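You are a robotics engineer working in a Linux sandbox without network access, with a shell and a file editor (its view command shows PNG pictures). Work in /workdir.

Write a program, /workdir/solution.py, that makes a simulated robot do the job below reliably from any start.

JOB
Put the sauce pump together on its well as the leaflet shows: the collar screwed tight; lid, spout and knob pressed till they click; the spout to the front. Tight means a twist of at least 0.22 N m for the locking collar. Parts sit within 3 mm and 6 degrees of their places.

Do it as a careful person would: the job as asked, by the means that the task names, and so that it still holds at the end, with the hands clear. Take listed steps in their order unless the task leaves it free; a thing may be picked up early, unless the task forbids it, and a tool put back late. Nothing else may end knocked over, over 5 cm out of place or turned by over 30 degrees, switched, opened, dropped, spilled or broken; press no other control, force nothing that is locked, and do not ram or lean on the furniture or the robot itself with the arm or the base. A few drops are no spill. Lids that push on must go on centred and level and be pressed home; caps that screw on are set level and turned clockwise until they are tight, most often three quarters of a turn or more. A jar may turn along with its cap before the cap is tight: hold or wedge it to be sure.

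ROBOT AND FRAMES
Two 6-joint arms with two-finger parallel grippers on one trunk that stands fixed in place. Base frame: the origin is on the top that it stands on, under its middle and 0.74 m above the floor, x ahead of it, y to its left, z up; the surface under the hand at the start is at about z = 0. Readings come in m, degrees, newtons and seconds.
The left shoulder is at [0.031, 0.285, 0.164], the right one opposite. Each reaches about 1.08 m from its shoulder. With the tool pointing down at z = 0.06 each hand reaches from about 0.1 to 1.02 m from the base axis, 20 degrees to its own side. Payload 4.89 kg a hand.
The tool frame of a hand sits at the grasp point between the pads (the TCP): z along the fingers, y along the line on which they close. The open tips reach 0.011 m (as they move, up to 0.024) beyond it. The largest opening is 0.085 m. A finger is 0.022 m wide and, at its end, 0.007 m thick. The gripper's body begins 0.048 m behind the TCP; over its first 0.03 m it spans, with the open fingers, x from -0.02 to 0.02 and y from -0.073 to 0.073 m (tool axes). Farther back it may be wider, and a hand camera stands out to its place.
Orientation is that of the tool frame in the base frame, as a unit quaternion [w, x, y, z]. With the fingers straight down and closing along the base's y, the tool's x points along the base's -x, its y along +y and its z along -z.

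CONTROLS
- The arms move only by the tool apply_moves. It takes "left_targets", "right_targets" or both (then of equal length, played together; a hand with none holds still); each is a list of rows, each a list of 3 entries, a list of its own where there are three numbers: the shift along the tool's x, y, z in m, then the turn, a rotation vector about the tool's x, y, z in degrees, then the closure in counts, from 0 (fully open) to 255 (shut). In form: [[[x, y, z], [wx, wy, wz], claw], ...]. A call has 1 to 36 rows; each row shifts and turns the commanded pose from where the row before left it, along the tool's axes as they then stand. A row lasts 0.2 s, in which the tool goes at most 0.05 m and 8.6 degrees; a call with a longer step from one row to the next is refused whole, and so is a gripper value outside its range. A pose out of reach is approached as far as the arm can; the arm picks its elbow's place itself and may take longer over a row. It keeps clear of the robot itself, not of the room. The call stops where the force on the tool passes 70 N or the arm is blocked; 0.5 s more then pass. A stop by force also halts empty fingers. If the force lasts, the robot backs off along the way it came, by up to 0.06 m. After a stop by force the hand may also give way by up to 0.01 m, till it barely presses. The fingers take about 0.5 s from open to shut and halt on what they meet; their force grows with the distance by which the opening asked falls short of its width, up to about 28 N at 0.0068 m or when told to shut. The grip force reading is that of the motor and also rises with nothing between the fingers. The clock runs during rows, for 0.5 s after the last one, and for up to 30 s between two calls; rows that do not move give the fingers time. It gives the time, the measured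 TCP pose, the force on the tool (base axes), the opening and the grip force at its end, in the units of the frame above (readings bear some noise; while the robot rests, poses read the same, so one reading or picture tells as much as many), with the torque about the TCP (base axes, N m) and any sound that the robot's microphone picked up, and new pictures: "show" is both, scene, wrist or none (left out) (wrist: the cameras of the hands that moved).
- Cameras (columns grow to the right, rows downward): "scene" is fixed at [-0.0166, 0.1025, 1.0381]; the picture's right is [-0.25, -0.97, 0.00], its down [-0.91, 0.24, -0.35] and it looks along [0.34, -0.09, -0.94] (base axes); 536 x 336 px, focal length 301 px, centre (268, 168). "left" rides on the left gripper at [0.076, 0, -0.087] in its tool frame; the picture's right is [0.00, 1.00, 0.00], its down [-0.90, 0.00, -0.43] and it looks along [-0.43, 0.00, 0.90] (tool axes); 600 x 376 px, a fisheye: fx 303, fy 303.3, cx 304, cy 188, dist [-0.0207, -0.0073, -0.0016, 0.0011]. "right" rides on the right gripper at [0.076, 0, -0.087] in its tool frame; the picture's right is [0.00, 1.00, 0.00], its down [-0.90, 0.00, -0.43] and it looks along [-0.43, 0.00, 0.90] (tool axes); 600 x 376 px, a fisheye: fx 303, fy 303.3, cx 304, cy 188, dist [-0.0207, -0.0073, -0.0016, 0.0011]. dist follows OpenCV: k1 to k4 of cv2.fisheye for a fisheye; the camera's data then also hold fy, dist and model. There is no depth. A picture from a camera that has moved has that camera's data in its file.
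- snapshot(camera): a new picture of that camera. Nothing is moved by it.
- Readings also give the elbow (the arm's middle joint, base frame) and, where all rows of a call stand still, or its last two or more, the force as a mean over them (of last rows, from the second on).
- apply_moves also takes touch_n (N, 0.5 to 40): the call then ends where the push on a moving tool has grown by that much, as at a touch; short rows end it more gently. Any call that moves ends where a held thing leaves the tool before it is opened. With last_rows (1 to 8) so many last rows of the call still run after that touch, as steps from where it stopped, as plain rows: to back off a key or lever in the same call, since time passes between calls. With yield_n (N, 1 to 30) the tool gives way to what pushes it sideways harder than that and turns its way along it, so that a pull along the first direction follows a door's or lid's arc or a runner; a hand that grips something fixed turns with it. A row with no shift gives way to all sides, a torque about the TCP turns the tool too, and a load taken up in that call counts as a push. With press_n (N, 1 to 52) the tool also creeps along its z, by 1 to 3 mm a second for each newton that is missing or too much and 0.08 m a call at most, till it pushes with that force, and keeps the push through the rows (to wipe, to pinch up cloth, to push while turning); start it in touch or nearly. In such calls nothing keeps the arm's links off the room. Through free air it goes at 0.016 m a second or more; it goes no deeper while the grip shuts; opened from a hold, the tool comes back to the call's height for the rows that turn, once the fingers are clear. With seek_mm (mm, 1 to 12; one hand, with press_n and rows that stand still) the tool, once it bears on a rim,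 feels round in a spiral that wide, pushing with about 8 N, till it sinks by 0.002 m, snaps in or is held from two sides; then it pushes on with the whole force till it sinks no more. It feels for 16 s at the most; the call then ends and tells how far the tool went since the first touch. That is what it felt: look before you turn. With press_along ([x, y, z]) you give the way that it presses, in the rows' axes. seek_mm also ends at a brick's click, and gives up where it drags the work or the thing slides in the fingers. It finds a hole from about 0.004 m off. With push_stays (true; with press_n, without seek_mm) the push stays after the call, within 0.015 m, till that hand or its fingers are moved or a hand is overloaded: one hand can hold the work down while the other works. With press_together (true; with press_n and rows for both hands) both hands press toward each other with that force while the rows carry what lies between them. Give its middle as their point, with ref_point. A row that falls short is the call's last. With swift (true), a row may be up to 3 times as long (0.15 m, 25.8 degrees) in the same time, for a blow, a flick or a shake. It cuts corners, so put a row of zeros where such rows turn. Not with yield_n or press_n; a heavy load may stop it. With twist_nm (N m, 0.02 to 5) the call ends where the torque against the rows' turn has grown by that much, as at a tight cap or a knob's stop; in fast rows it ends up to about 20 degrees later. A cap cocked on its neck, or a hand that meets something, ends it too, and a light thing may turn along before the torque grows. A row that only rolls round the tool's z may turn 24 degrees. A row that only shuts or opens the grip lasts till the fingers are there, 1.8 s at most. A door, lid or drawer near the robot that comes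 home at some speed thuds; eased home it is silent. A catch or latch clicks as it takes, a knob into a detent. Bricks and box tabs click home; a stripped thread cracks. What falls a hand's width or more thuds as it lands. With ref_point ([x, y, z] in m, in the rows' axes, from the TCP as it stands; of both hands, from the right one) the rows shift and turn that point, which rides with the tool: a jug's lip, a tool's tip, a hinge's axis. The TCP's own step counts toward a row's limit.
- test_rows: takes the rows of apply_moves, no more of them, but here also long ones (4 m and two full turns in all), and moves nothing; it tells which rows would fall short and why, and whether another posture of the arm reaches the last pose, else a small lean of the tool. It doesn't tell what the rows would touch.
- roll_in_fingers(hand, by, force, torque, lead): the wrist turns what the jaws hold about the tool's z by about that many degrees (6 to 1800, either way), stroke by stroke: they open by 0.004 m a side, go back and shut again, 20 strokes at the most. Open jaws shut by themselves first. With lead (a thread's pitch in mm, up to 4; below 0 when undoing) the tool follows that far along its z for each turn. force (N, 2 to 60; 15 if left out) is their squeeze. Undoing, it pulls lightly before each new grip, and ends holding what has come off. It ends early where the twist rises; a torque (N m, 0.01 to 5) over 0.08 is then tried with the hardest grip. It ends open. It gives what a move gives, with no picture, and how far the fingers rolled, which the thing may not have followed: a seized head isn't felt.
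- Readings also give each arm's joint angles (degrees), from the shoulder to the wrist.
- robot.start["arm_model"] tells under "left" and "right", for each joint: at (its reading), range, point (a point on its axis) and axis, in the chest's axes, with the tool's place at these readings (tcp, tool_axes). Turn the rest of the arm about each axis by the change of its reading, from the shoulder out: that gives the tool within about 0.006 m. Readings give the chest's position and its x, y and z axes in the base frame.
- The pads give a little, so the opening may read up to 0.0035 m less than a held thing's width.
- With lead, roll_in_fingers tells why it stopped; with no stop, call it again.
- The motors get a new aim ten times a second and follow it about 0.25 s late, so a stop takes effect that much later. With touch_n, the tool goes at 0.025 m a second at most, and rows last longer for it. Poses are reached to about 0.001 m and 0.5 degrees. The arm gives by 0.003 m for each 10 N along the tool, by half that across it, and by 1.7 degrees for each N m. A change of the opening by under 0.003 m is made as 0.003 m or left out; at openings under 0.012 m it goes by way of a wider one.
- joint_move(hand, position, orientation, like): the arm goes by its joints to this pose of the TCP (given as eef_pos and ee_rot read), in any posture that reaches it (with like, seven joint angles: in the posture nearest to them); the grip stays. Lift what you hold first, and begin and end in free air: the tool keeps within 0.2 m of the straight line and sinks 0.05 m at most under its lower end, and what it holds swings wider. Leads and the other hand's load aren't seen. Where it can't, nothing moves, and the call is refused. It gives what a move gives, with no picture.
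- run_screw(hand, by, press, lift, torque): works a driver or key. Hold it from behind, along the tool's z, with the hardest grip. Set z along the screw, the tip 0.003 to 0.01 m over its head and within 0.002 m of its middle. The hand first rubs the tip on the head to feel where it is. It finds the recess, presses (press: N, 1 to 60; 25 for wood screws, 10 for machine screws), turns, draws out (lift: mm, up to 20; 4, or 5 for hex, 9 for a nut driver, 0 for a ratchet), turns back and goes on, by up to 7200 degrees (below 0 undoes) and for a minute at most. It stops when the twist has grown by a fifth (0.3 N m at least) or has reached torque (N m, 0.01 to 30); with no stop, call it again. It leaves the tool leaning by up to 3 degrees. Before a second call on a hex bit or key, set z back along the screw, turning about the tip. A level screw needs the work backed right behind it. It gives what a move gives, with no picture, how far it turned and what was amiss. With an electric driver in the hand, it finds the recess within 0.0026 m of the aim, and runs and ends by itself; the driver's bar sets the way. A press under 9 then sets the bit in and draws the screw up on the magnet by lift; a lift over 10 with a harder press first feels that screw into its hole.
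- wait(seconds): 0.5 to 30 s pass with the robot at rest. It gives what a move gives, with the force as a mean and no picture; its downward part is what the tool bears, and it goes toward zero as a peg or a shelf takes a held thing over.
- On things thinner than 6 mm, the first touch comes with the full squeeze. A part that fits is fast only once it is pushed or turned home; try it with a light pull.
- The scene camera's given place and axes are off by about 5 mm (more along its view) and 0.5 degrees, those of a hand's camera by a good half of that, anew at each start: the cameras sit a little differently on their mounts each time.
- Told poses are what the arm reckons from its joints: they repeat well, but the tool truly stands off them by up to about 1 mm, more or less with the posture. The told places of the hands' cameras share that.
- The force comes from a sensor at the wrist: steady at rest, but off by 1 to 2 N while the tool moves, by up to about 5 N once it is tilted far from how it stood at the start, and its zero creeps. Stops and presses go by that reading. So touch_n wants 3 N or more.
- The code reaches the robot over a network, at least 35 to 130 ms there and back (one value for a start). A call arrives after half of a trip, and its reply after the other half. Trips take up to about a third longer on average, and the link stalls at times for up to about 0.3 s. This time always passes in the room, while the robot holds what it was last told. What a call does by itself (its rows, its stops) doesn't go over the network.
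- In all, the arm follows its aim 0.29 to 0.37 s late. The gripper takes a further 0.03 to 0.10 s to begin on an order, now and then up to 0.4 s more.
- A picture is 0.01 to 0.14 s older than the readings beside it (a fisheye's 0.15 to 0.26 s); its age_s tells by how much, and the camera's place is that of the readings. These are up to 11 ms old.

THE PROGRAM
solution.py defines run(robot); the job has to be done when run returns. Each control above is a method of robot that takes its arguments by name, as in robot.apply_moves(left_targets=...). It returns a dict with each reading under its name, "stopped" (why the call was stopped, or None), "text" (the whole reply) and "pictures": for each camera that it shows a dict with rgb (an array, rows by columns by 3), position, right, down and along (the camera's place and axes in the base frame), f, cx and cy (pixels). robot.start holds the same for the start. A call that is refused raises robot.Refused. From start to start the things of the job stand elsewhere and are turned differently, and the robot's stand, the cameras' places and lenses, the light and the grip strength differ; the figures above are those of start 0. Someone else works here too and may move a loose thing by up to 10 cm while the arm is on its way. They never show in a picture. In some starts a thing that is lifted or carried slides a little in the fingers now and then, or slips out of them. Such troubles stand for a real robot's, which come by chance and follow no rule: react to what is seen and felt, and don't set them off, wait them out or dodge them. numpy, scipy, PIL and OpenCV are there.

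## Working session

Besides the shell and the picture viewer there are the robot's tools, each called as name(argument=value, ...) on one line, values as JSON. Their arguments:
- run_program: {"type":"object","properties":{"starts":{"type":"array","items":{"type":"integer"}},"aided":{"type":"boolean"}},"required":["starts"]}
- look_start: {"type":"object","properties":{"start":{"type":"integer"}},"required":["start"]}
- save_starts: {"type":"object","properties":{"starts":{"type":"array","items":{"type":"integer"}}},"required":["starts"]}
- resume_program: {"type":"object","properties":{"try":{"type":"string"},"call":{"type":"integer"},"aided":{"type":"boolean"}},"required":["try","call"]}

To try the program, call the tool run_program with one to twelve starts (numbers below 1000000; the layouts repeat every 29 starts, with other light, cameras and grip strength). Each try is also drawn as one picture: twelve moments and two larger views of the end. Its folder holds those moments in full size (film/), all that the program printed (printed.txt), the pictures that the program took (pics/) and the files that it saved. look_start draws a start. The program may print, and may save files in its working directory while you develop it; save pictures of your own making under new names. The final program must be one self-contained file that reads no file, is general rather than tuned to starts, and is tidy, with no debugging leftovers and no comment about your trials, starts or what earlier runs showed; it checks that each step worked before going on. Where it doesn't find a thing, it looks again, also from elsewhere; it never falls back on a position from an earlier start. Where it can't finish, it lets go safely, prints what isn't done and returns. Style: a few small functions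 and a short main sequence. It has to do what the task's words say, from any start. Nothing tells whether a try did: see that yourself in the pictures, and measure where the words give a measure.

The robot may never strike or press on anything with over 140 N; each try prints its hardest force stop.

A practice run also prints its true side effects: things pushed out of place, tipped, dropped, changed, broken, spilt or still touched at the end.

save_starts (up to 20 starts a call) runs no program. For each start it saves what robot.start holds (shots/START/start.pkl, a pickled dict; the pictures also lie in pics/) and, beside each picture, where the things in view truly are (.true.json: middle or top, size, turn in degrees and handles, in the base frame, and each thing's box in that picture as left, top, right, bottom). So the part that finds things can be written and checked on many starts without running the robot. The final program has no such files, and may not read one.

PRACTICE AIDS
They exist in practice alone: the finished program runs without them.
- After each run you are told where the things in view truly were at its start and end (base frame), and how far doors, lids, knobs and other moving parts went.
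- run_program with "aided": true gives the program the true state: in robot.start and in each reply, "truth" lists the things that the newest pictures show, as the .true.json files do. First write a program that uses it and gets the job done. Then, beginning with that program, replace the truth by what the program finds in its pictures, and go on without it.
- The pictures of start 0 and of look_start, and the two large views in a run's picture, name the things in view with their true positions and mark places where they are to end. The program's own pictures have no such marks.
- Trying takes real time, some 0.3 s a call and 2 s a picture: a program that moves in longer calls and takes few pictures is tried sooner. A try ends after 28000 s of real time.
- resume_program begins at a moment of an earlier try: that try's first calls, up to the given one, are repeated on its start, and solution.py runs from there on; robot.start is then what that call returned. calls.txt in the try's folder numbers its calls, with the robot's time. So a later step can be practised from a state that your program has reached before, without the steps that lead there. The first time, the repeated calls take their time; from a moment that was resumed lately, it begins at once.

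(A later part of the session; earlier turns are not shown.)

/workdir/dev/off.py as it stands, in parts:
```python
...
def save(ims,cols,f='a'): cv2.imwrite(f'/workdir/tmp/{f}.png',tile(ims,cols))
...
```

View /workdir/tmp/sheet1030.png

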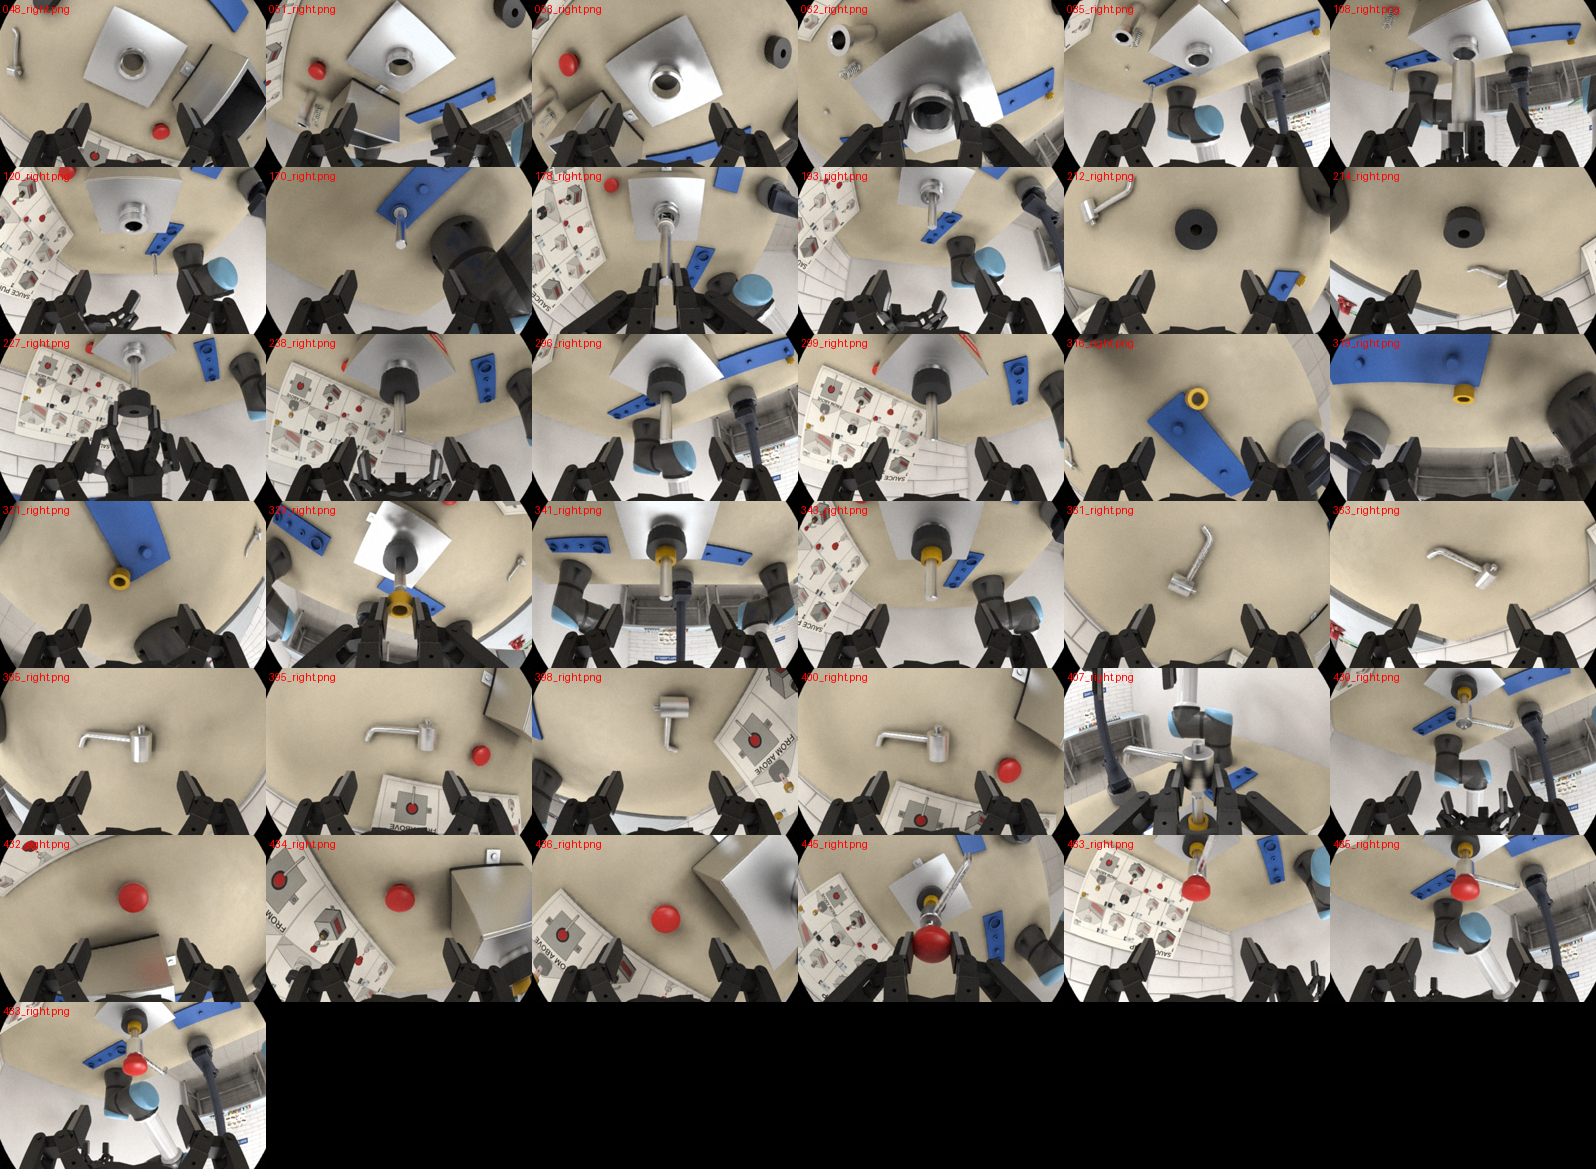

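run_program(starts=[1032,1033,1034,1035,1036,1037,1038,1039])

```text
start 1032: the program ran to its end; ended at 958 s after 401 calls; force stops 0; side effects: none; picture: runs/056_start1032/film.png
truly, at the start (base frame, m): pump barrel middle [0.382, 0.347, 0.048], turned -130.0 degrees; valve ball middle [0.195, 0.305, 0.008], turned -160.0 degrees; pump spring middle [0.282, 0.524, 0.025], turned 54.0 degrees; pump plunger middle [0.253, 0.454, 0.061], turned -95.0 degrees; portion ring middle [0.184, 0.149, 0.008], turned 86.0 degrees; well lid middle [0.419, -0.06, 0.017], turned -92.0 degrees; locking collar middle [0.342, -0.224, 0.013], turned -71.0 degrees; spout head middle [0.091, -0.111, 0.01], turned 117.0 degrees; pump knob middle [0.429, 0.063, 0.013], turned 121.0 degrees; leaflet middle [0.579, 0.247, 0.133], turned -92.0 degrees; drying board middle [0.253, -0.11, 0.011], turned -90.0 degrees
truly, at the end (base frame, m): pump plunger middle [0.308, 0.15, 0.151], turned 147.0 degrees; portion ring middle [0.309, 0.15, 0.147], turned 74.0 degrees; well lid middle [0.308, 0.15, 0.109], turned -90.0 degrees; locking collar middle [0.308, 0.15, 0.127], turned -51.0 degrees; spout head middle [0.266, 0.149, 0.209], turned -89.0 degrees; pump knob middle [0.308, 0.15, 0.235], turned 136.0 degrees; leaflet middle [0.579, 0.247, 0.133], turned -92.0 degrees; drying board middle [0.246, 0.365, 0.012], turned -95.0 degrees; drying board middle [0.253, -0.11, 0.011], turned -90.0 degrees
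The pump is put together.

start 1033: the program ran to its end; ended at 1022 s after 451 calls; force stops 0; side effects: none; picture: runs/056_start1033/film.png
truly, at the start (base frame, m): pump barrel middle [0.353, 0.202, 0.048], turned -118.0 degrees; valve ball middle [0.337, 0.442, 0.008], turned 175.0 degrees; pump spring middle [0.133, 0.045, 0.025], turned -162.0 degrees; pump plunger middle [0.257, 0.408, 0.061], turned -88.0 degrees; portion ring middle [0.084, -0.063, 0.008], turned 111.0 degrees; well lid middle [0.392, -0.11, 0.017], turned -80.0 degrees; locking collar middle [0.166, -0.21, 0.013], turned 82.0 degrees; spout head middle [0.291, -0.37, 0.01], turned -109.0 degrees; pump knob middle [0.375, -0.288, 0.013], turned -73.0 degrees; leaflet middle [0.608, -0.084, 0.133], turned -86.0 degrees; drying board middle [0.253, -0.21, 0.011], turned -90.0 degrees
truly, at the end (base frame, m): pump plunger middle [0.308, 0.049, 0.151], turned -73.0 degrees; portion ring middle [0.308, 0.05, 0.147], turned 95.0 degrees; well lid middle [0.308, 0.05, 0.109], turned -90.0 degrees; locking collar middle [0.308, 0.05, 0.127], turned 99.0 degrees; spout head middle [0.265, 0.049, 0.209], turned -90.0 degrees; pump knob middle [0.308, 0.049, 0.235], turned -59.0 degrees; leaflet middle [0.608, -0.084, 0.133], turned -86.0 degrees; drying board middle [0.261, 0.318, 0.012], turned -88.0 degrees; drying board middle [0.253, -0.21, 0.011], turned -90.0 degrees
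Trying again: the lid has moved.
Trying again: the spout is not in the right hand.
The pump is put together.

start 1034: the program ran to its end; ended at 1017 s after 430 calls; force stops 0; side effects: none; picture: runs/056_start1034/film.png
truly, at the start (base frame, m): pump barrel middle [0.126, 0.046, 0.048], turned -16.0 degrees; valve ball middle [0.203, -0.049, 0.008], turned -159.0 degrees; pump spring middle [0.444, 0.167, 0.025], turned -46.0 degrees; pump plunger middle [0.214, 0.321, 0.061], turned -118.0 degrees; portion ring middle [0.053, -0.147, 0.008], turned 18.0 degrees; well lid middle [0.468, -0.179, 0.017], turned 91.0 degrees; locking collar middle [0.433, 0.003, 0.013], turned 32.0 degrees; spout head middle [0.362, -0.336, 0.01], turned -58.0 degrees; pump knob middle [0.187, -0.209, 0.019], turned 76.0 degrees; leaflet middle [0.61, 0.134, 0.133], turned -92.0 degrees
truly, at the end (base frame, m): pump plunger middle [0.307, 0.051, 0.151], turned -74.0 degrees; portion ring middle [0.307, 0.051, 0.147], turned 18.0 degrees; well lid middle [0.307, 0.051, 0.109], turned 180.0 degrees; locking collar middle [0.307, 0.051, 0.127], turned 32.0 degrees; spout head middle [0.264, 0.051, 0.209], turned -90.0 degrees; pump knob middle [0.307, 0.051, 0.235], turned 44.0 degrees; drying board middle [0.253, -0.21, 0.011], turned -90.0 degrees; leaflet middle [0.61, 0.134, 0.133], turned -92.0 degrees; drying board middle [0.173, 0.241, 0.012], turned -118.0 degrees
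The pump is put together.

start 1035: the program ran to its end; ended at 635 s after 230 calls; force stops 3, the hardest at 85 N; side effects: none; picture: runs/056_start1035/film.png
truly, at the start (base frame, m): pump barrel middle [0.171, 0.26, 0.048], turned 49.0 degrees; valve ball middle [0.172, 0.542, 0.008], turned 169.0 degrees; pump spring middle [0.391, 0.359, 0.025], turned -13.0 degrees; pump plunger middle [0.25, 0.608, 0.061], turned -77.0 degrees; portion ring middle [0.173, 0.194, 0.008], turned 147.0 degrees; well lid middle [0.474, 0.014, 0.017], turned 130.0 degrees; locking collar middle [0.404, -0.129, 0.013], turned 150.0 degrees; spout head middle [0.32, 0.208, 0.015], turned 16.0 degrees; pump knob middle [0.157, -0.121, 0.013], turned -27.0 degrees; drying board middle [0.253, -0.01, 0.011], turned -90.0 degrees; leaflet middle [0.589, 0.375, 0.133], turned -96.0 degrees; drying board middle [0.27, 0.52, 0.012], turned -77.0 degrees
truly, at the end (base frame, m): pump barrel middle [0.308, 0.25, 0.088], turned 53.0 degrees; pump spring middle [0.391, 0.359, 0.025], turned -13.0 degrees; pump plunger middle [0.25, 0.608, 0.061], turned -77.0 degrees; portion ring middle [0.173, 0.194, 0.008], turned 147.0 degrees; well lid middle [0.308, 0.25, 0.109], turned 180.0 degrees; locking collar middle [0.404, -0.129, 0.013], turned 150.0 degrees; spout head middle [0.321, 0.209, 0.014], turned 26.0 degrees; pump knob middle [0.157, -0.121, 0.013], turned -27.0 degrees; drying board middle [0.253, -0.01, 0.011], turned -90.0 degrees; leaflet middle [0.589, 0.375, 0.133], turned -96.0 degrees; drying board middle [0.27, 0.52, 0.012], turned -77.0 degrees
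Trying again: the spring has moved.
Trying again: the spring is not in the left hand.
Trying again: the spring is not in the right hand.
Trying again: the spring has moved.
Trying again: the hand met something on its way to the spring.
Trying again: the hand met something on its way to the spring.
Not done: neither hand can take the spring. Still to fit: spring, plunger, collar, ring, spout, knob.

start 1036: the program ran to its end; ended at 1001 s after 417 calls; force stops 0; side effects: none; picture: runs/056_start1036/film.png
truly, at the start (base frame, m): pump barrel middle [0.333, 0.165, 0.048], turned -57.0 degrees; valve ball middle [0.449, -0.008, 0.008], turned 97.0 degrees; pump spring middle [0.442, 0.173, 0.025], turned 106.0 degrees; pump plunger middle [0.191, 0.324, 0.061], turned -105.0 degrees; portion ring middle [0.294, -0.168, 0.013], turned -102.0 degrees; well lid middle [0.407, -0.255, 0.017], turned -77.0 degrees; locking collar middle [0.113, -0.242, 0.013], turned -114.0 degrees; spout head middle [0.303, -0.451, 0.01], turned 136.0 degrees; pump knob middle [0.189, -0.09, 0.013], turned -167.0 degrees; leaflet middle [0.608, 0.0, 0.133], turned -87.0 degrees; drying board middle [0.253, -0.26, 0.011], turned -90.0 degrees
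truly, at the end (base frame, m): pump plunger middle [0.308, 0.0, 0.151], turned -82.0 degrees; portion ring middle [0.308, 0.0, 0.147], turned -74.0 degrees; well lid middle [0.308, 0.0, 0.109], turned 0.0 degrees; locking collar middle [0.308, 0.0, 0.127], turned -91.0 degrees; spout head middle [0.266, 0.0, 0.209], turned -90.0 degrees; pump knob middle [0.308, 0.0, 0.235], turned 178.0 degrees; leaflet middle [0.608, 0.0, 0.133], turned -87.0 degrees; drying board middle [0.168, 0.237, 0.012], turned -105.0 degrees; drying board middle [0.253, -0.26, 0.011], turned -90.0 degrees
Trying again: the right arm did not get through: stopped in row 10 (right hand): the held thing left the tool; the commanded pose is now the measured one.
The pump is put together.

start 1037: the program ran to its end; ended at 929 s after 403 calls; force stops 0; side effects: none; picture: runs/056_start1037/film.png
truly, at the start (base frame, m): pump barrel middle [0.373, 0.323, 0.048], turned 64.0 degrees; valve ball middle [0.32, 0.457, 0.008], turned -102.0 degrees; pump spring middle [0.108, 0.266, 0.025], turned 15.0 degrees; pump plunger middle [0.287, 0.392, 0.061], turned -97.0 degrees; portion ring middle [0.137, 0.019, 0.008], turned -136.0 degrees; well lid middle [0.401, -0.112, 0.017], turned 6.0 degrees; locking collar middle [0.166, -0.066, 0.013], turned -57.0 degrees; spout head middle [0.312, -0.335, 0.01], turned 62.0 degrees; pump knob middle [0.442, -0.286, 0.013], turned 63.0 degrees; leaflet middle [0.609, 0.082, 0.133], turned -88.0 degrees
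truly, at the end (base frame, m): pump plunger middle [0.308, 0.05, 0.151], turned -24.0 degrees; portion ring middle [0.308, 0.05, 0.147], turned -150.0 degrees; well lid middle [0.308, 0.05, 0.109], turned 0.0 degrees; locking collar middle [0.308, 0.05, 0.127], turned -66.0 degrees; spout head middle [0.265, 0.05, 0.209], turned -89.0 degrees; pump knob middle [0.308, 0.05, 0.235], turned 123.0 degrees; leaflet middle [0.609, 0.082, 0.133], turned -88.0 degrees; drying board middle [0.276, 0.303, 0.012], turned -97.0 degrees; drying board middle [0.253, -0.21, 0.011], turned -90.0 degrees
The pump is put together.

start 1038: the program ran to its end; ended at 959 s after 419 calls; force stops 0; side effects: none; picture: runs/056_start1038/film.png
truly, at the start (base frame, m): pump barrel middle [0.182, -0.213, 0.048], turned 106.0 degrees; valve ball middle [0.394, -0.018, 0.016], turned -47.0 degrees; pump spring middle [0.358, 0.238, 0.025], turned -157.0 degrees; pump plunger middle [0.372, 0.142, 0.061], turned -90.0 degrees; portion ring middle [0.326, -0.433, 0.008], turned 144.0 degrees; well lid middle [0.375, -0.288, 0.017], turned 93.0 degrees; locking collar middle [0.428, -0.453, 0.013], turned 140.0 degrees; spout head middle [0.156, -0.592, 0.01], turned 92.0 degrees; pump knob middle [0.264, -0.015, 0.013], turned 14.0 degrees; leaflet middle [0.573, -0.186, 0.133], turned -90.0 degrees; drying board middle [0.371, 0.052, 0.012], turned -90.0 degrees
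truly, at the end (base frame, m): pump plunger middle [0.308, -0.149, 0.151], turned -139.0 degrees; portion ring middle [0.308, -0.15, 0.147], turned 151.0 degrees; well lid middle [0.308, -0.15, 0.109], turned 89.0 degrees; locking collar middle [0.308, -0.15, 0.127], turned -172.0 degrees; spout head middle [0.265, -0.149, 0.209], turned -90.0 degrees; pump knob middle [0.308, -0.149, 0.235], turned 0.0 degrees; leaflet middle [0.573, -0.186, 0.133], turned -90.0 degrees; drying board middle [0.371, 0.052, 0.012], turned -90.0 degrees; drying board middle [0.253, -0.41, 0.011], turned -90.0 degrees
The pump is put together.

start 1039: the program ran to its end; ended at 968 s after 405 calls; force stops 0; side effects: none; picture: runs/056_start1039/film.png
truly, at the start (base frame, m): pump barrel middle [0.171, 0.25, 0.018], turned 96.0 degrees; valve ball middle [0.156, 0.155, 0.008], turned 99.0 degrees; pump spring middle [0.373, 0.299, 0.025], turned -150.0 degrees; pump plunger middle [0.27, 0.462, 0.061], turned -95.0 degrees; portion ring middle [0.399, 0.027, 0.008], turned -114.0 degrees; well lid middle [0.409, -0.152, 0.017], turned 11.0 degrees; locking collar middle [0.149, 0.002, 0.017], turned -168.0 degrees; spout head middle [0.198, -0.247, 0.028], turned -1.0 degrees; pump knob middle [0.037, -0.116, 0.013], turned -143.0 degrees; leaflet middle [0.551, 0.183, 0.133], turned -90.0 degrees; drying board middle [0.262, 0.372, 0.012], turned -95.0 degrees; drying board middle [0.201, -0.113, 0.011], turned -91.0 degrees
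truly, at the end (base frame, m): pump plunger middle [0.258, 0.15, 0.151], turned -56.0 degrees; portion ring middle [0.258, 0.15, 0.147], turned -99.0 degrees; well lid middle [0.258, 0.15, 0.109], turned 90.0 degrees; locking collar middle [0.258, 0.15, 0.127], turned 169.0 degrees; spout head middle [0.215, 0.151, 0.209], turned -91.0 degrees; pump knob middle [0.258, 0.15, 0.235], turned 81.0 degrees; drying board middle [0.263, 0.372, 0.012], turned -95.0 degrees; leaflet middle [0.551, 0.183, 0.133], turned -90.0 degrees; drying board middle [0.201, -0.113, 0.011], turned -91.0 degrees
The pump is put together.
```

```bash
cd /workdir; ls runs | grep -E "start(20|49|78|1006|1035)$"; python3 - <<'E'
import glob,os
from PIL import Image, ImageDraw
def sheet(run,sel,out,cols=6,W=266,H=167):
    fs=sorted(glob.glob(f'runs/{run}/pics/*.png'))
    fs=[f for f in fs if sel(os.path.basename(f))]
    rows=(len(fs)+cols-1)//cols
    im=Image.new('RGB',(W*cols,H*rows))
    for i,f in enumerate(fs):
        t=Image.open(f).convert('RGB').resize((W,H))
        ImageDraw.Draw(t).text((3,3),os.path.basename(f),fill=(255,0,0))
        im.paste(t,((i%cols)*W,(i//cols)*H))
    im.save(out); print(out,im.size,len(fs))
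sheet('056_start1035',lambda n:int(n[:3])>=130,'tmp/sheet1035.png')
sheet('056_start1036',lambda n:'right' in n and int(n[:3])>=40,'tmp/sheet1036.png')
sheet('056_start1033',lambda n:'right' in n and int(n[:3])>=30,'tmp/sheet1033.png',cols=7,W=228,H=143)
E
```

```text
022_start20
023_start20
025_start20
035_start20
041_start20
043_start20
045_start20
046_start20
049_start1006
056_start1035
tmp/sheet1035.png (1596, 1002) 35
tmp/sheet1036.png (1596, 1336) 46
tmp/sheet1033.png (1596, 858) 39
```

View /workdir/tmp/sheet1035.png

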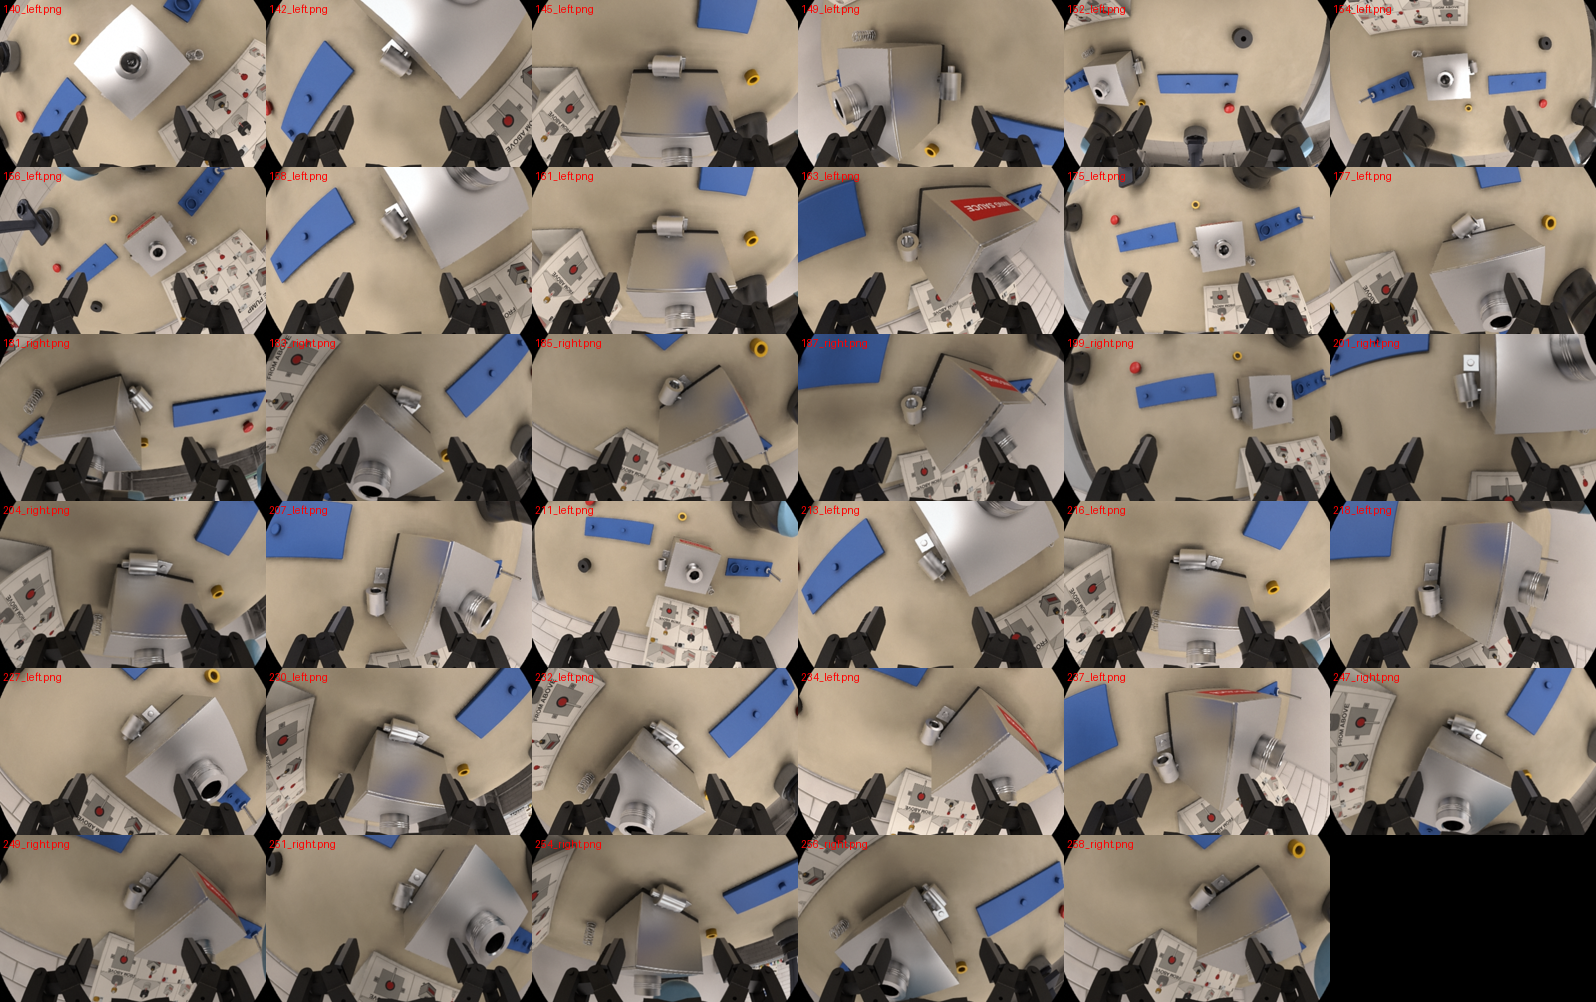

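View /workdir/tmp/sheet1036.png

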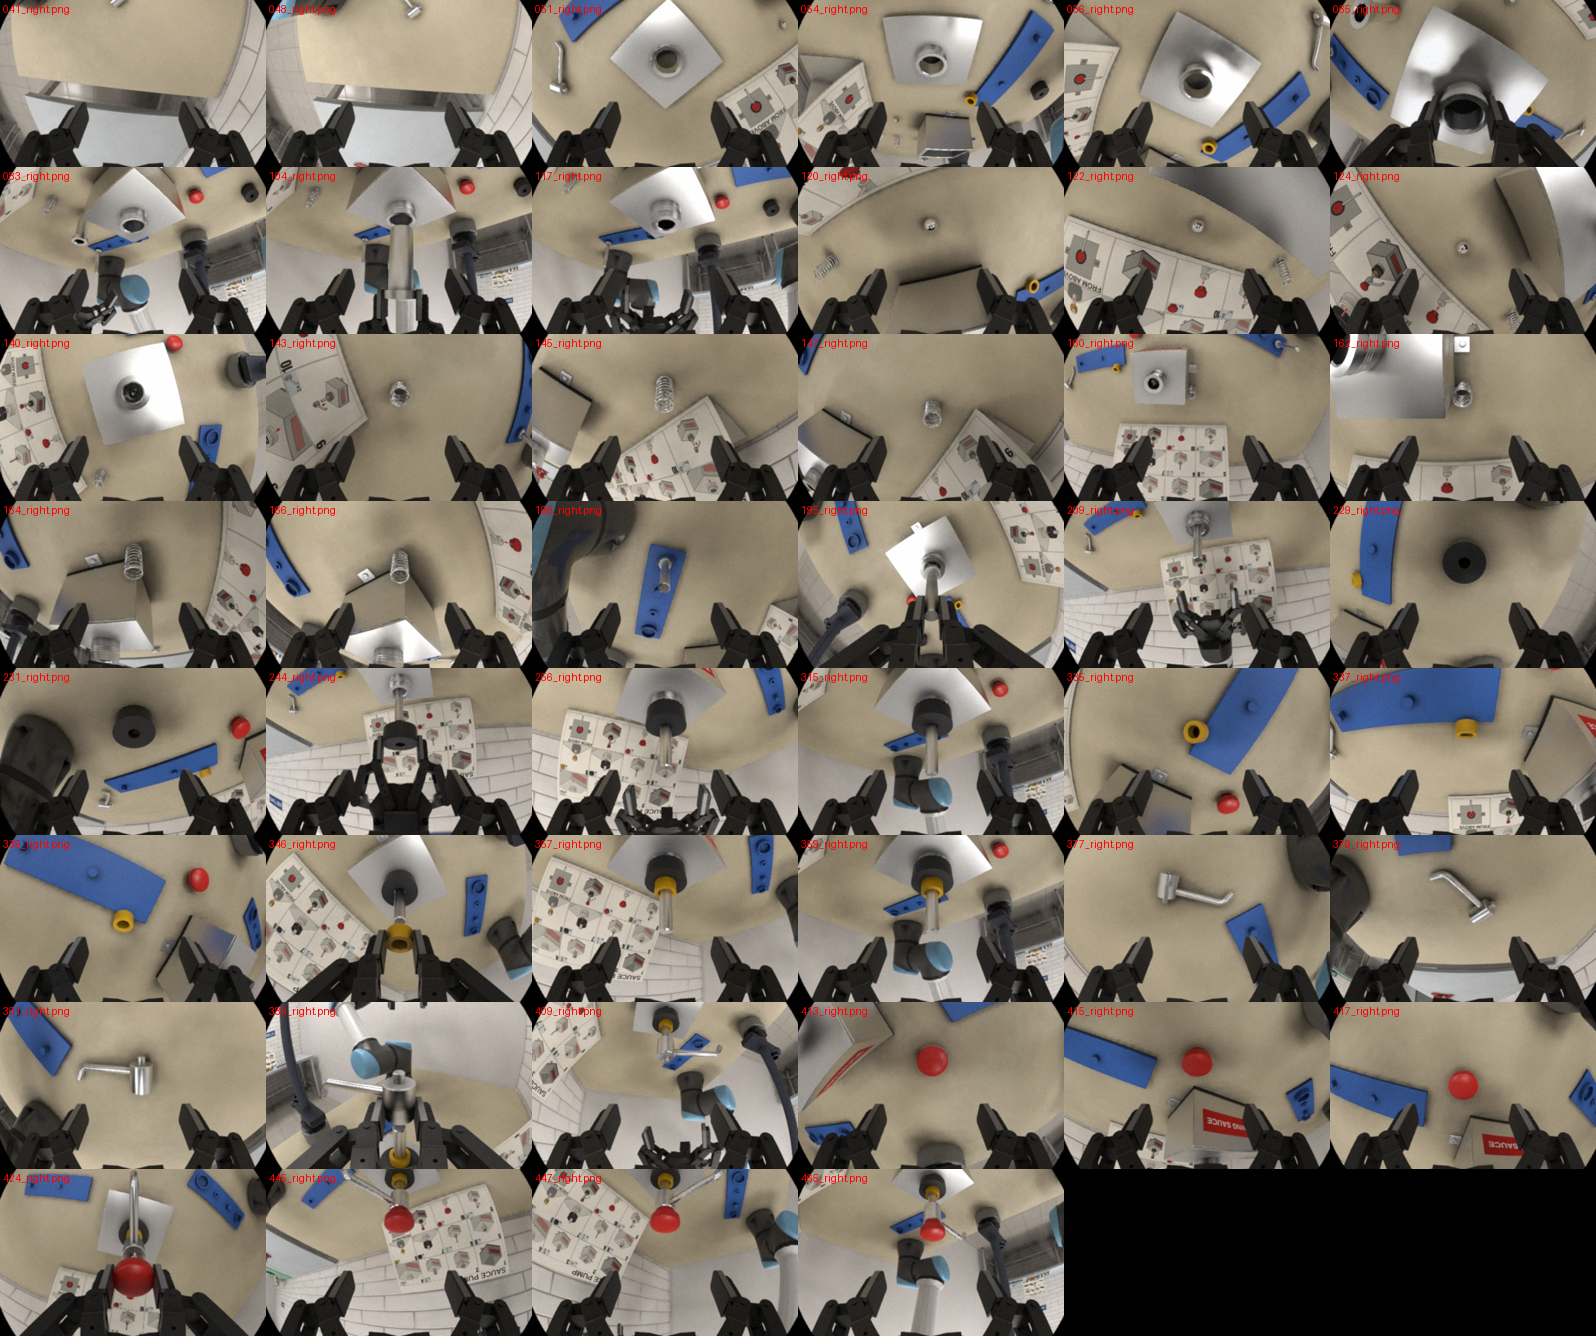

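View /workdir/tmp/sheet1033.png

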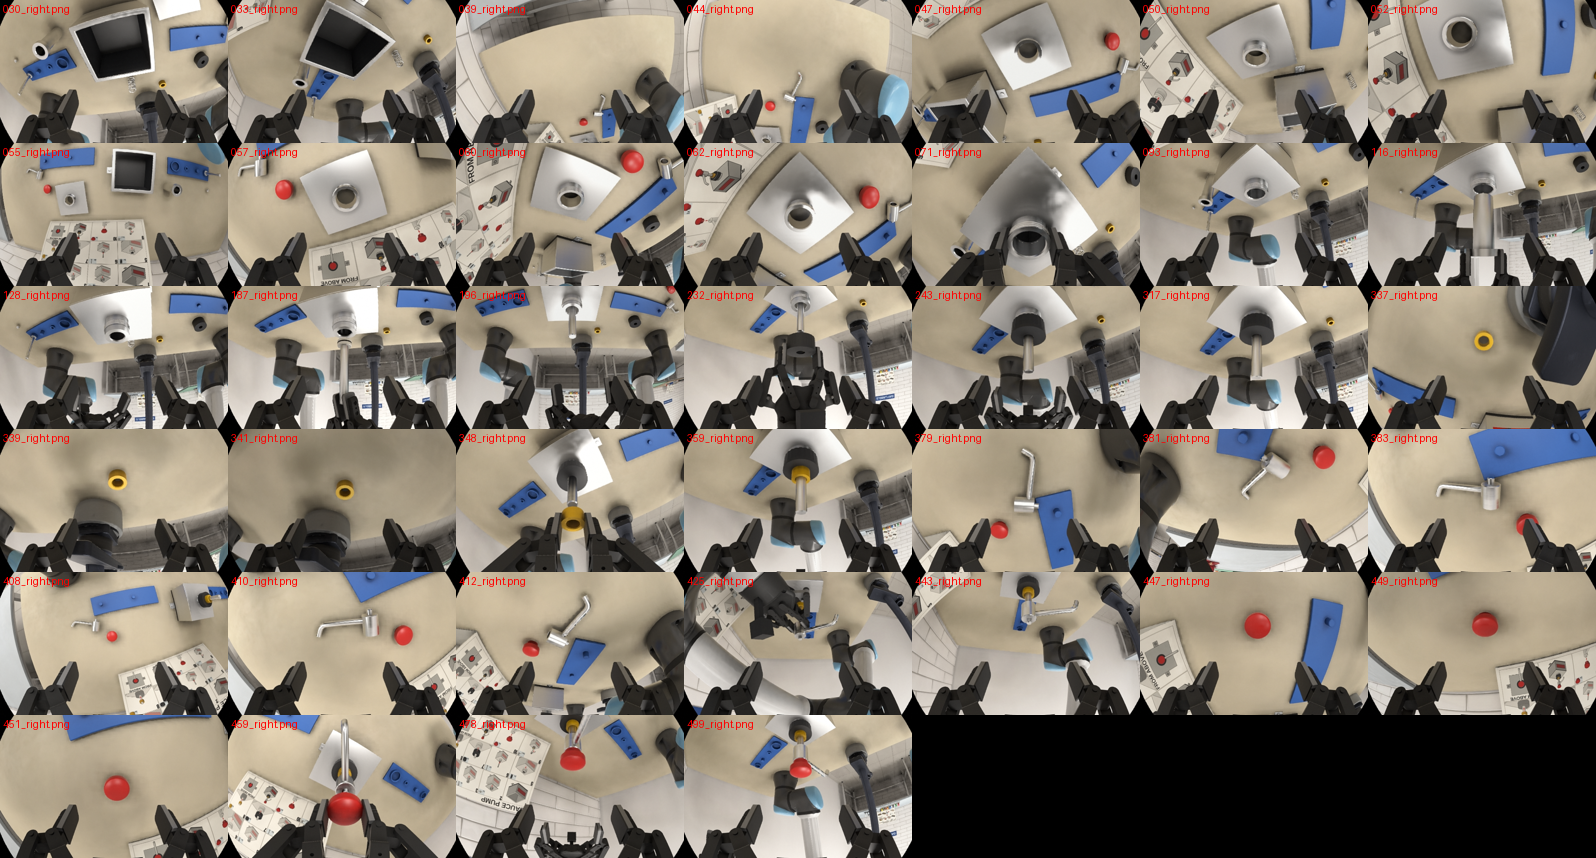

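```bash
cd /workdir && grep -n "met something\|def \|^class " solution.py | sed -n 1,200p
```

```text
21:class Trouble(Exception):
27:def pose(rotation=np.eye(3), position=(0, 0, 0)):
33:def shift(x=0.0, y=0.0, z=0.0):
37:def turn(axis, degrees):
41:def nudge(step):
46:def inverse(frame):
50:def mapped(frame, points):
54:def length(vectors):
58:def dot(a, b):
62:def unit(vectors):
66:def rotation_between(a, b):
71:def tilt_of(frame):
75:def yaw_of(frame):
79:def line(a, b, step=0.04, angle=7.0):
99:def joints_for(side, tools):
119:def posture(side, joints):
146:def tip_reach(opening):
151:def hand_spheres(opening):
166:def block(frame, half_x, half_y, half_z, corner=0.0):
171:def distance_to(obstacle, points):
179:def gap_to(obstacles, centres, radii):
190:def gap_between(centres, radii, other_centres, other_radii):
203:class Arm:
206:    def __init__(self, robot, side, reading, obstacles):
212:    def read(self, name):
216:    def tool(self):
220:    def joints(self):
224:    def roll(self):
229:    def opening(self):
232:    def spheres(self, joints, hand=None, load=True):
241:    def clearance(self, joints, hand=None, ignore=(), slim=0.0):
258:    def gap_to_other(self, joints, other_joints):
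261:    def detours(self, start, goal, tries):
263:        def raised(joints, height):
277:    def grade(self, path, other_joints):
286:    def route(self, start, goal, other_joints, tries=0):
296:    def call(self, control, **arguments):
304:    def rows(self, rows, **options):
307:    def still(self, count):
310:    def open_to(self, opening):
314:    def follow(self, poses, rest=0, **options):
325:    def glide(self, goal, step=0.015, **options):
329:    def rise(self, height, step=0.015, **options):
333:    def roll_to(self, angle, lead=0.0, **options):
339:    def run_path(self, path, goal=None):
350:    def parks(self):
356:    def retire(self):
363:    def way_to(self, goal, then=()):
377:    def travel(self, goal, then=()):
394:class View:
397:    def __init__(self, arm, picture):
409:    def unblocked(self):
430:    def camera(self):
433:    def project(self, points):
441:    def show(self, colour, points, usable):
448:def lens_rays(lens):
457:def tones(rgb, free):
466:def colour_maps(light, warm, cool):
468:    def ramp(values, zero, one):
471:    def background(values, span):
483:def shaded(eye, points, centres, radii):
493:class Solid:
496:    def __init__(self, kind, size, low, high, bore=0.0, frame=np.eye(4)):
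501:    def obstacle(self, place):
504:    def hull(self, grow=0.0):
511:    def spheres(self):
518:    def hit(self, eye, rays, shrink=0.0):
535:    def outline(self, eye, spacing):
566:def pipe(diameter, start, end):
572:def cast(shape, place, eye, rays, shrink=0.0):
580:def sample(image, spots):
586:class Edges:
591:    def __init__(self, shape, place, view, screens=()):
613:    def displaced(self, place):
618:def strength_at(strength, offsets):
624:def nearest_edges(strength, offsets, reach=1.5):
633:def best_step(strength, jacobian, prior, search):
648:def fit(shape, place, views, spread, axes=None, screens=(), rounds=3):
654:    def moved(step):
669:def best_fit(shape, guesses, views, spread, axes=None, screens=()):
675:def calibrate(shape, place, views):
680:    def apply(step):
703:class Kind:
707:    def __init__(self, colour, shape, leans=(), span=0, cover=1.0):
718:    def centre(self, place):
721:    def top(self, place):
724:    def wrapped(self, place, grow=0.0):
773:def grid(low, high, cell):
778:def template(kind, rest):
792:def evidence(scenes, colour, points):
801:def template_match(scenes, colour, points, places, cell):
808:def silhouette_match(scenes, kind, place):
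827:def paint(image, view, points, value, rim=5):
838:def usable_pixels(view, table, others, in_well, snug):
854:def inside_well(points, places):
860:def height_under(points, places):
868:def proposals(kind, scenes, ground, cell):
889:def nearest_views(scenes, kind, place, count=4):
895:def search_bore(kind, scenes, ground, well):
897:    def blackness(feet):
908:def search(name, views, table, places, area, may_lean=False):
945:class Bench:
948:    def __init__(self, robot):
955:    def note(self, name, place):
960:    def forget(self, name):
965:    def lose(self, name, point):
970:    def view(self, arm, picture=None):
975:def on_well(bench, height):
979:def framing(arm, joints, points):
989:def sight(arm, joints, points):
1001:def lookouts(arm, need, keep_swing):
1015:def look_round(bench, arms, count, interest=1.0, keep_swing=False):
1031:def effort(arm, joints):
1036:def cheapest(options, count):
1045:def look_at(bench, arms, point, distance, slants):
1068:def measure_table(bench, views):
1077:def find_all(bench, views):
1089:def calibrate_arms(bench):
1104:def survey(bench, robot):
1128:def locate(bench, name):
1158:def grips(name):
1165:def bite(kind, place, tools):
1173:def room_for(arm, ways, opening, ignore=(), load=None):
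1179:def grip_room(arm, name, place, tools, spare):
1189:def wriggle(arm, name, place, tool, spare):
1202:def grip_options(bench, name):
1223:def put_options(arm, name, held, targets):
1235:def way_down(arm, name, tool, spare, least, margin):
1244:def plan_grip(bench, name, targets, least):
1263:def things_round(bench, name):
1268:def free_places(bench, name):
1283:def holds(arm):
1288:def check_grip(arm):
1293:def take(bench, name, targets):
1311:        raise Trouble(f"the hand met something on its way to the {name}")
1324:def still_there(bench, name, view, earlier):
1335:def measure_held(bench, arm, doubt):
1350:def bring(arm, targets, height):
1359:def hover(bench, arm, targets, height, doubt=False):
1372:def lower(arm, tool):
1383:def let_go(bench, arm):
1393:def set_down(bench, arm):
1403:def ways_out(bench, name):
1413:def drag_clear(bench, name):
1434:def move_aside(bench, name):
1445:def free_hands(bench):
1463:def persist(bench, step, *arguments, tries=7):
1482:def stack_top(bench):
1486:def press(arm, limit):
1495:def reach_over(bench, tools, height, then=()):
1506:def press_with_tips(bench):
1519:def mend_pops(bench):
1525:def inspect(bench, name):
1535:def check_seat(bench, name, height):
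1549:def check_ball(bench):
1559:def check_spring(bench, arm):
1567:def spout_swing(bench):
1572:def true_up(bench):
1597:def stem_offset(bench, views):
1607:def insert(bench, arm, targets):
1624:def fit_part(bench, name):
1655:def turn_collar(arm, height):
1675:def screw_collar(bench):
1695:def aim_spout(bench):
1711:def empty_well(bench):
1717:def run(robot):
```

```bash
cd /workdir && sed -n 125,235p runs/056_start1035/calls.txt | awk '{printf "%s %s %s | ", $1,$2,$4} NR%5==0{print ""}'
```

```text
125 342.8 snapshot | 126 350.1 apply_moves | 127 350.2 snapshot | 128 355.2 apply_moves | 129 355.3 snapshot | 
130 362.3 apply_moves | 131 362.4 snapshot | 132 370.1 apply_moves | 133 370.2 snapshot | 134 371.6 apply_moves | 
135 373.1 apply_moves | 136 376.9 apply_moves | 137 378.5 apply_moves | 138 380.3 apply_moves | 139 383.1 apply_moves | 
140 385.1 apply_moves | 141 387.9 apply_moves | 142 389.3 apply_moves | 143 392.4 apply_moves | 144 392.6 snapshot | 
145 398.5 apply_moves | 146 398.6 snapshot | 147 402.3 apply_moves | 148 407.3 apply_moves | 149 407.5 snapshot | 
150 413.3 apply_moves | 151 413.4 snapshot | 152 418.6 apply_moves | 153 418.8 snapshot | 154 422.5 apply_moves | 
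155 422.6 snapshot | 156 424.4 apply_moves | 157 425.9 apply_moves | 158 429.6 apply_moves | 159 431.2 apply_moves | 
160 432.8 apply_moves | 161 435.6 apply_moves | 162 437.3 apply_moves | 163 438.8 apply_moves | 164 442.0 apply_moves | 
165 445.2 apply_moves | 166 445.3 snapshot | 167 449.7 apply_moves | 168 449.9 snapshot | 169 456.6 apply_moves | 
170 456.7 snapshot | 171 462.6 apply_moves | 172 466.2 apply_moves | 173 466.4 snapshot | 174 469.3 apply_moves | 
175 470.7 apply_moves | 176 473.6 apply_moves | 177 473.8 snapshot | 178 478.6 apply_moves | 179 478.7 snapshot | 
180 486.0 apply_moves | 181 486.2 snapshot | 182 491.3 apply_moves | 183 491.4 snapshot | 184 497.6 apply_moves | 
185 498.7 apply_moves | 186 499.6 apply_moves | 187 501.6 apply_moves | 188 503.4 apply_moves | 189 506.6 apply_moves | 
190 508.1 apply_moves | 191 511.4 apply_moves | 192 511.6 snapshot | 193 516.6 apply_moves | 194 516.8 snapshot | 
195 522.0 apply_moves | 196 522.2 snapshot | 197 530.7 apply_moves | 198 530.8 snapshot | 199 539.9 apply_moves | 
200 541.1 apply_moves | 201 541.3 snapshot | 202 547.5 apply_moves | 203 548.6 apply_moves | 204 549.7 apply_moves | 
205 550.8 apply_moves | 206 552.6 apply_moves | 207 560.1 apply_moves | 208 561.5 apply_moves | 209 565.4 apply_moves | 
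210 565.5 snapshot | 211 571.0 apply_moves | 212 571.1 snapshot | 213 575.9 apply_moves | 214 576.0 snapshot | 
215 582.4 apply_moves | 216 582.6 snapshot | 217 588.6 apply_moves | 218 588.8 snapshot | 219 594.7 apply_moves | 
220 594.9 snapshot | 221 600.6 apply_moves | 222 608.6 apply_moves | 223 613.2 apply_moves | 224 615.2 apply_moves | 
225 620.3 apply_moves | 226 621.5 apply_moves | 227 627.9 apply_moves | 228 630.3 apply_moves | 229 633.1 apply_moves | 
230 635.1 apply_moves | 
```

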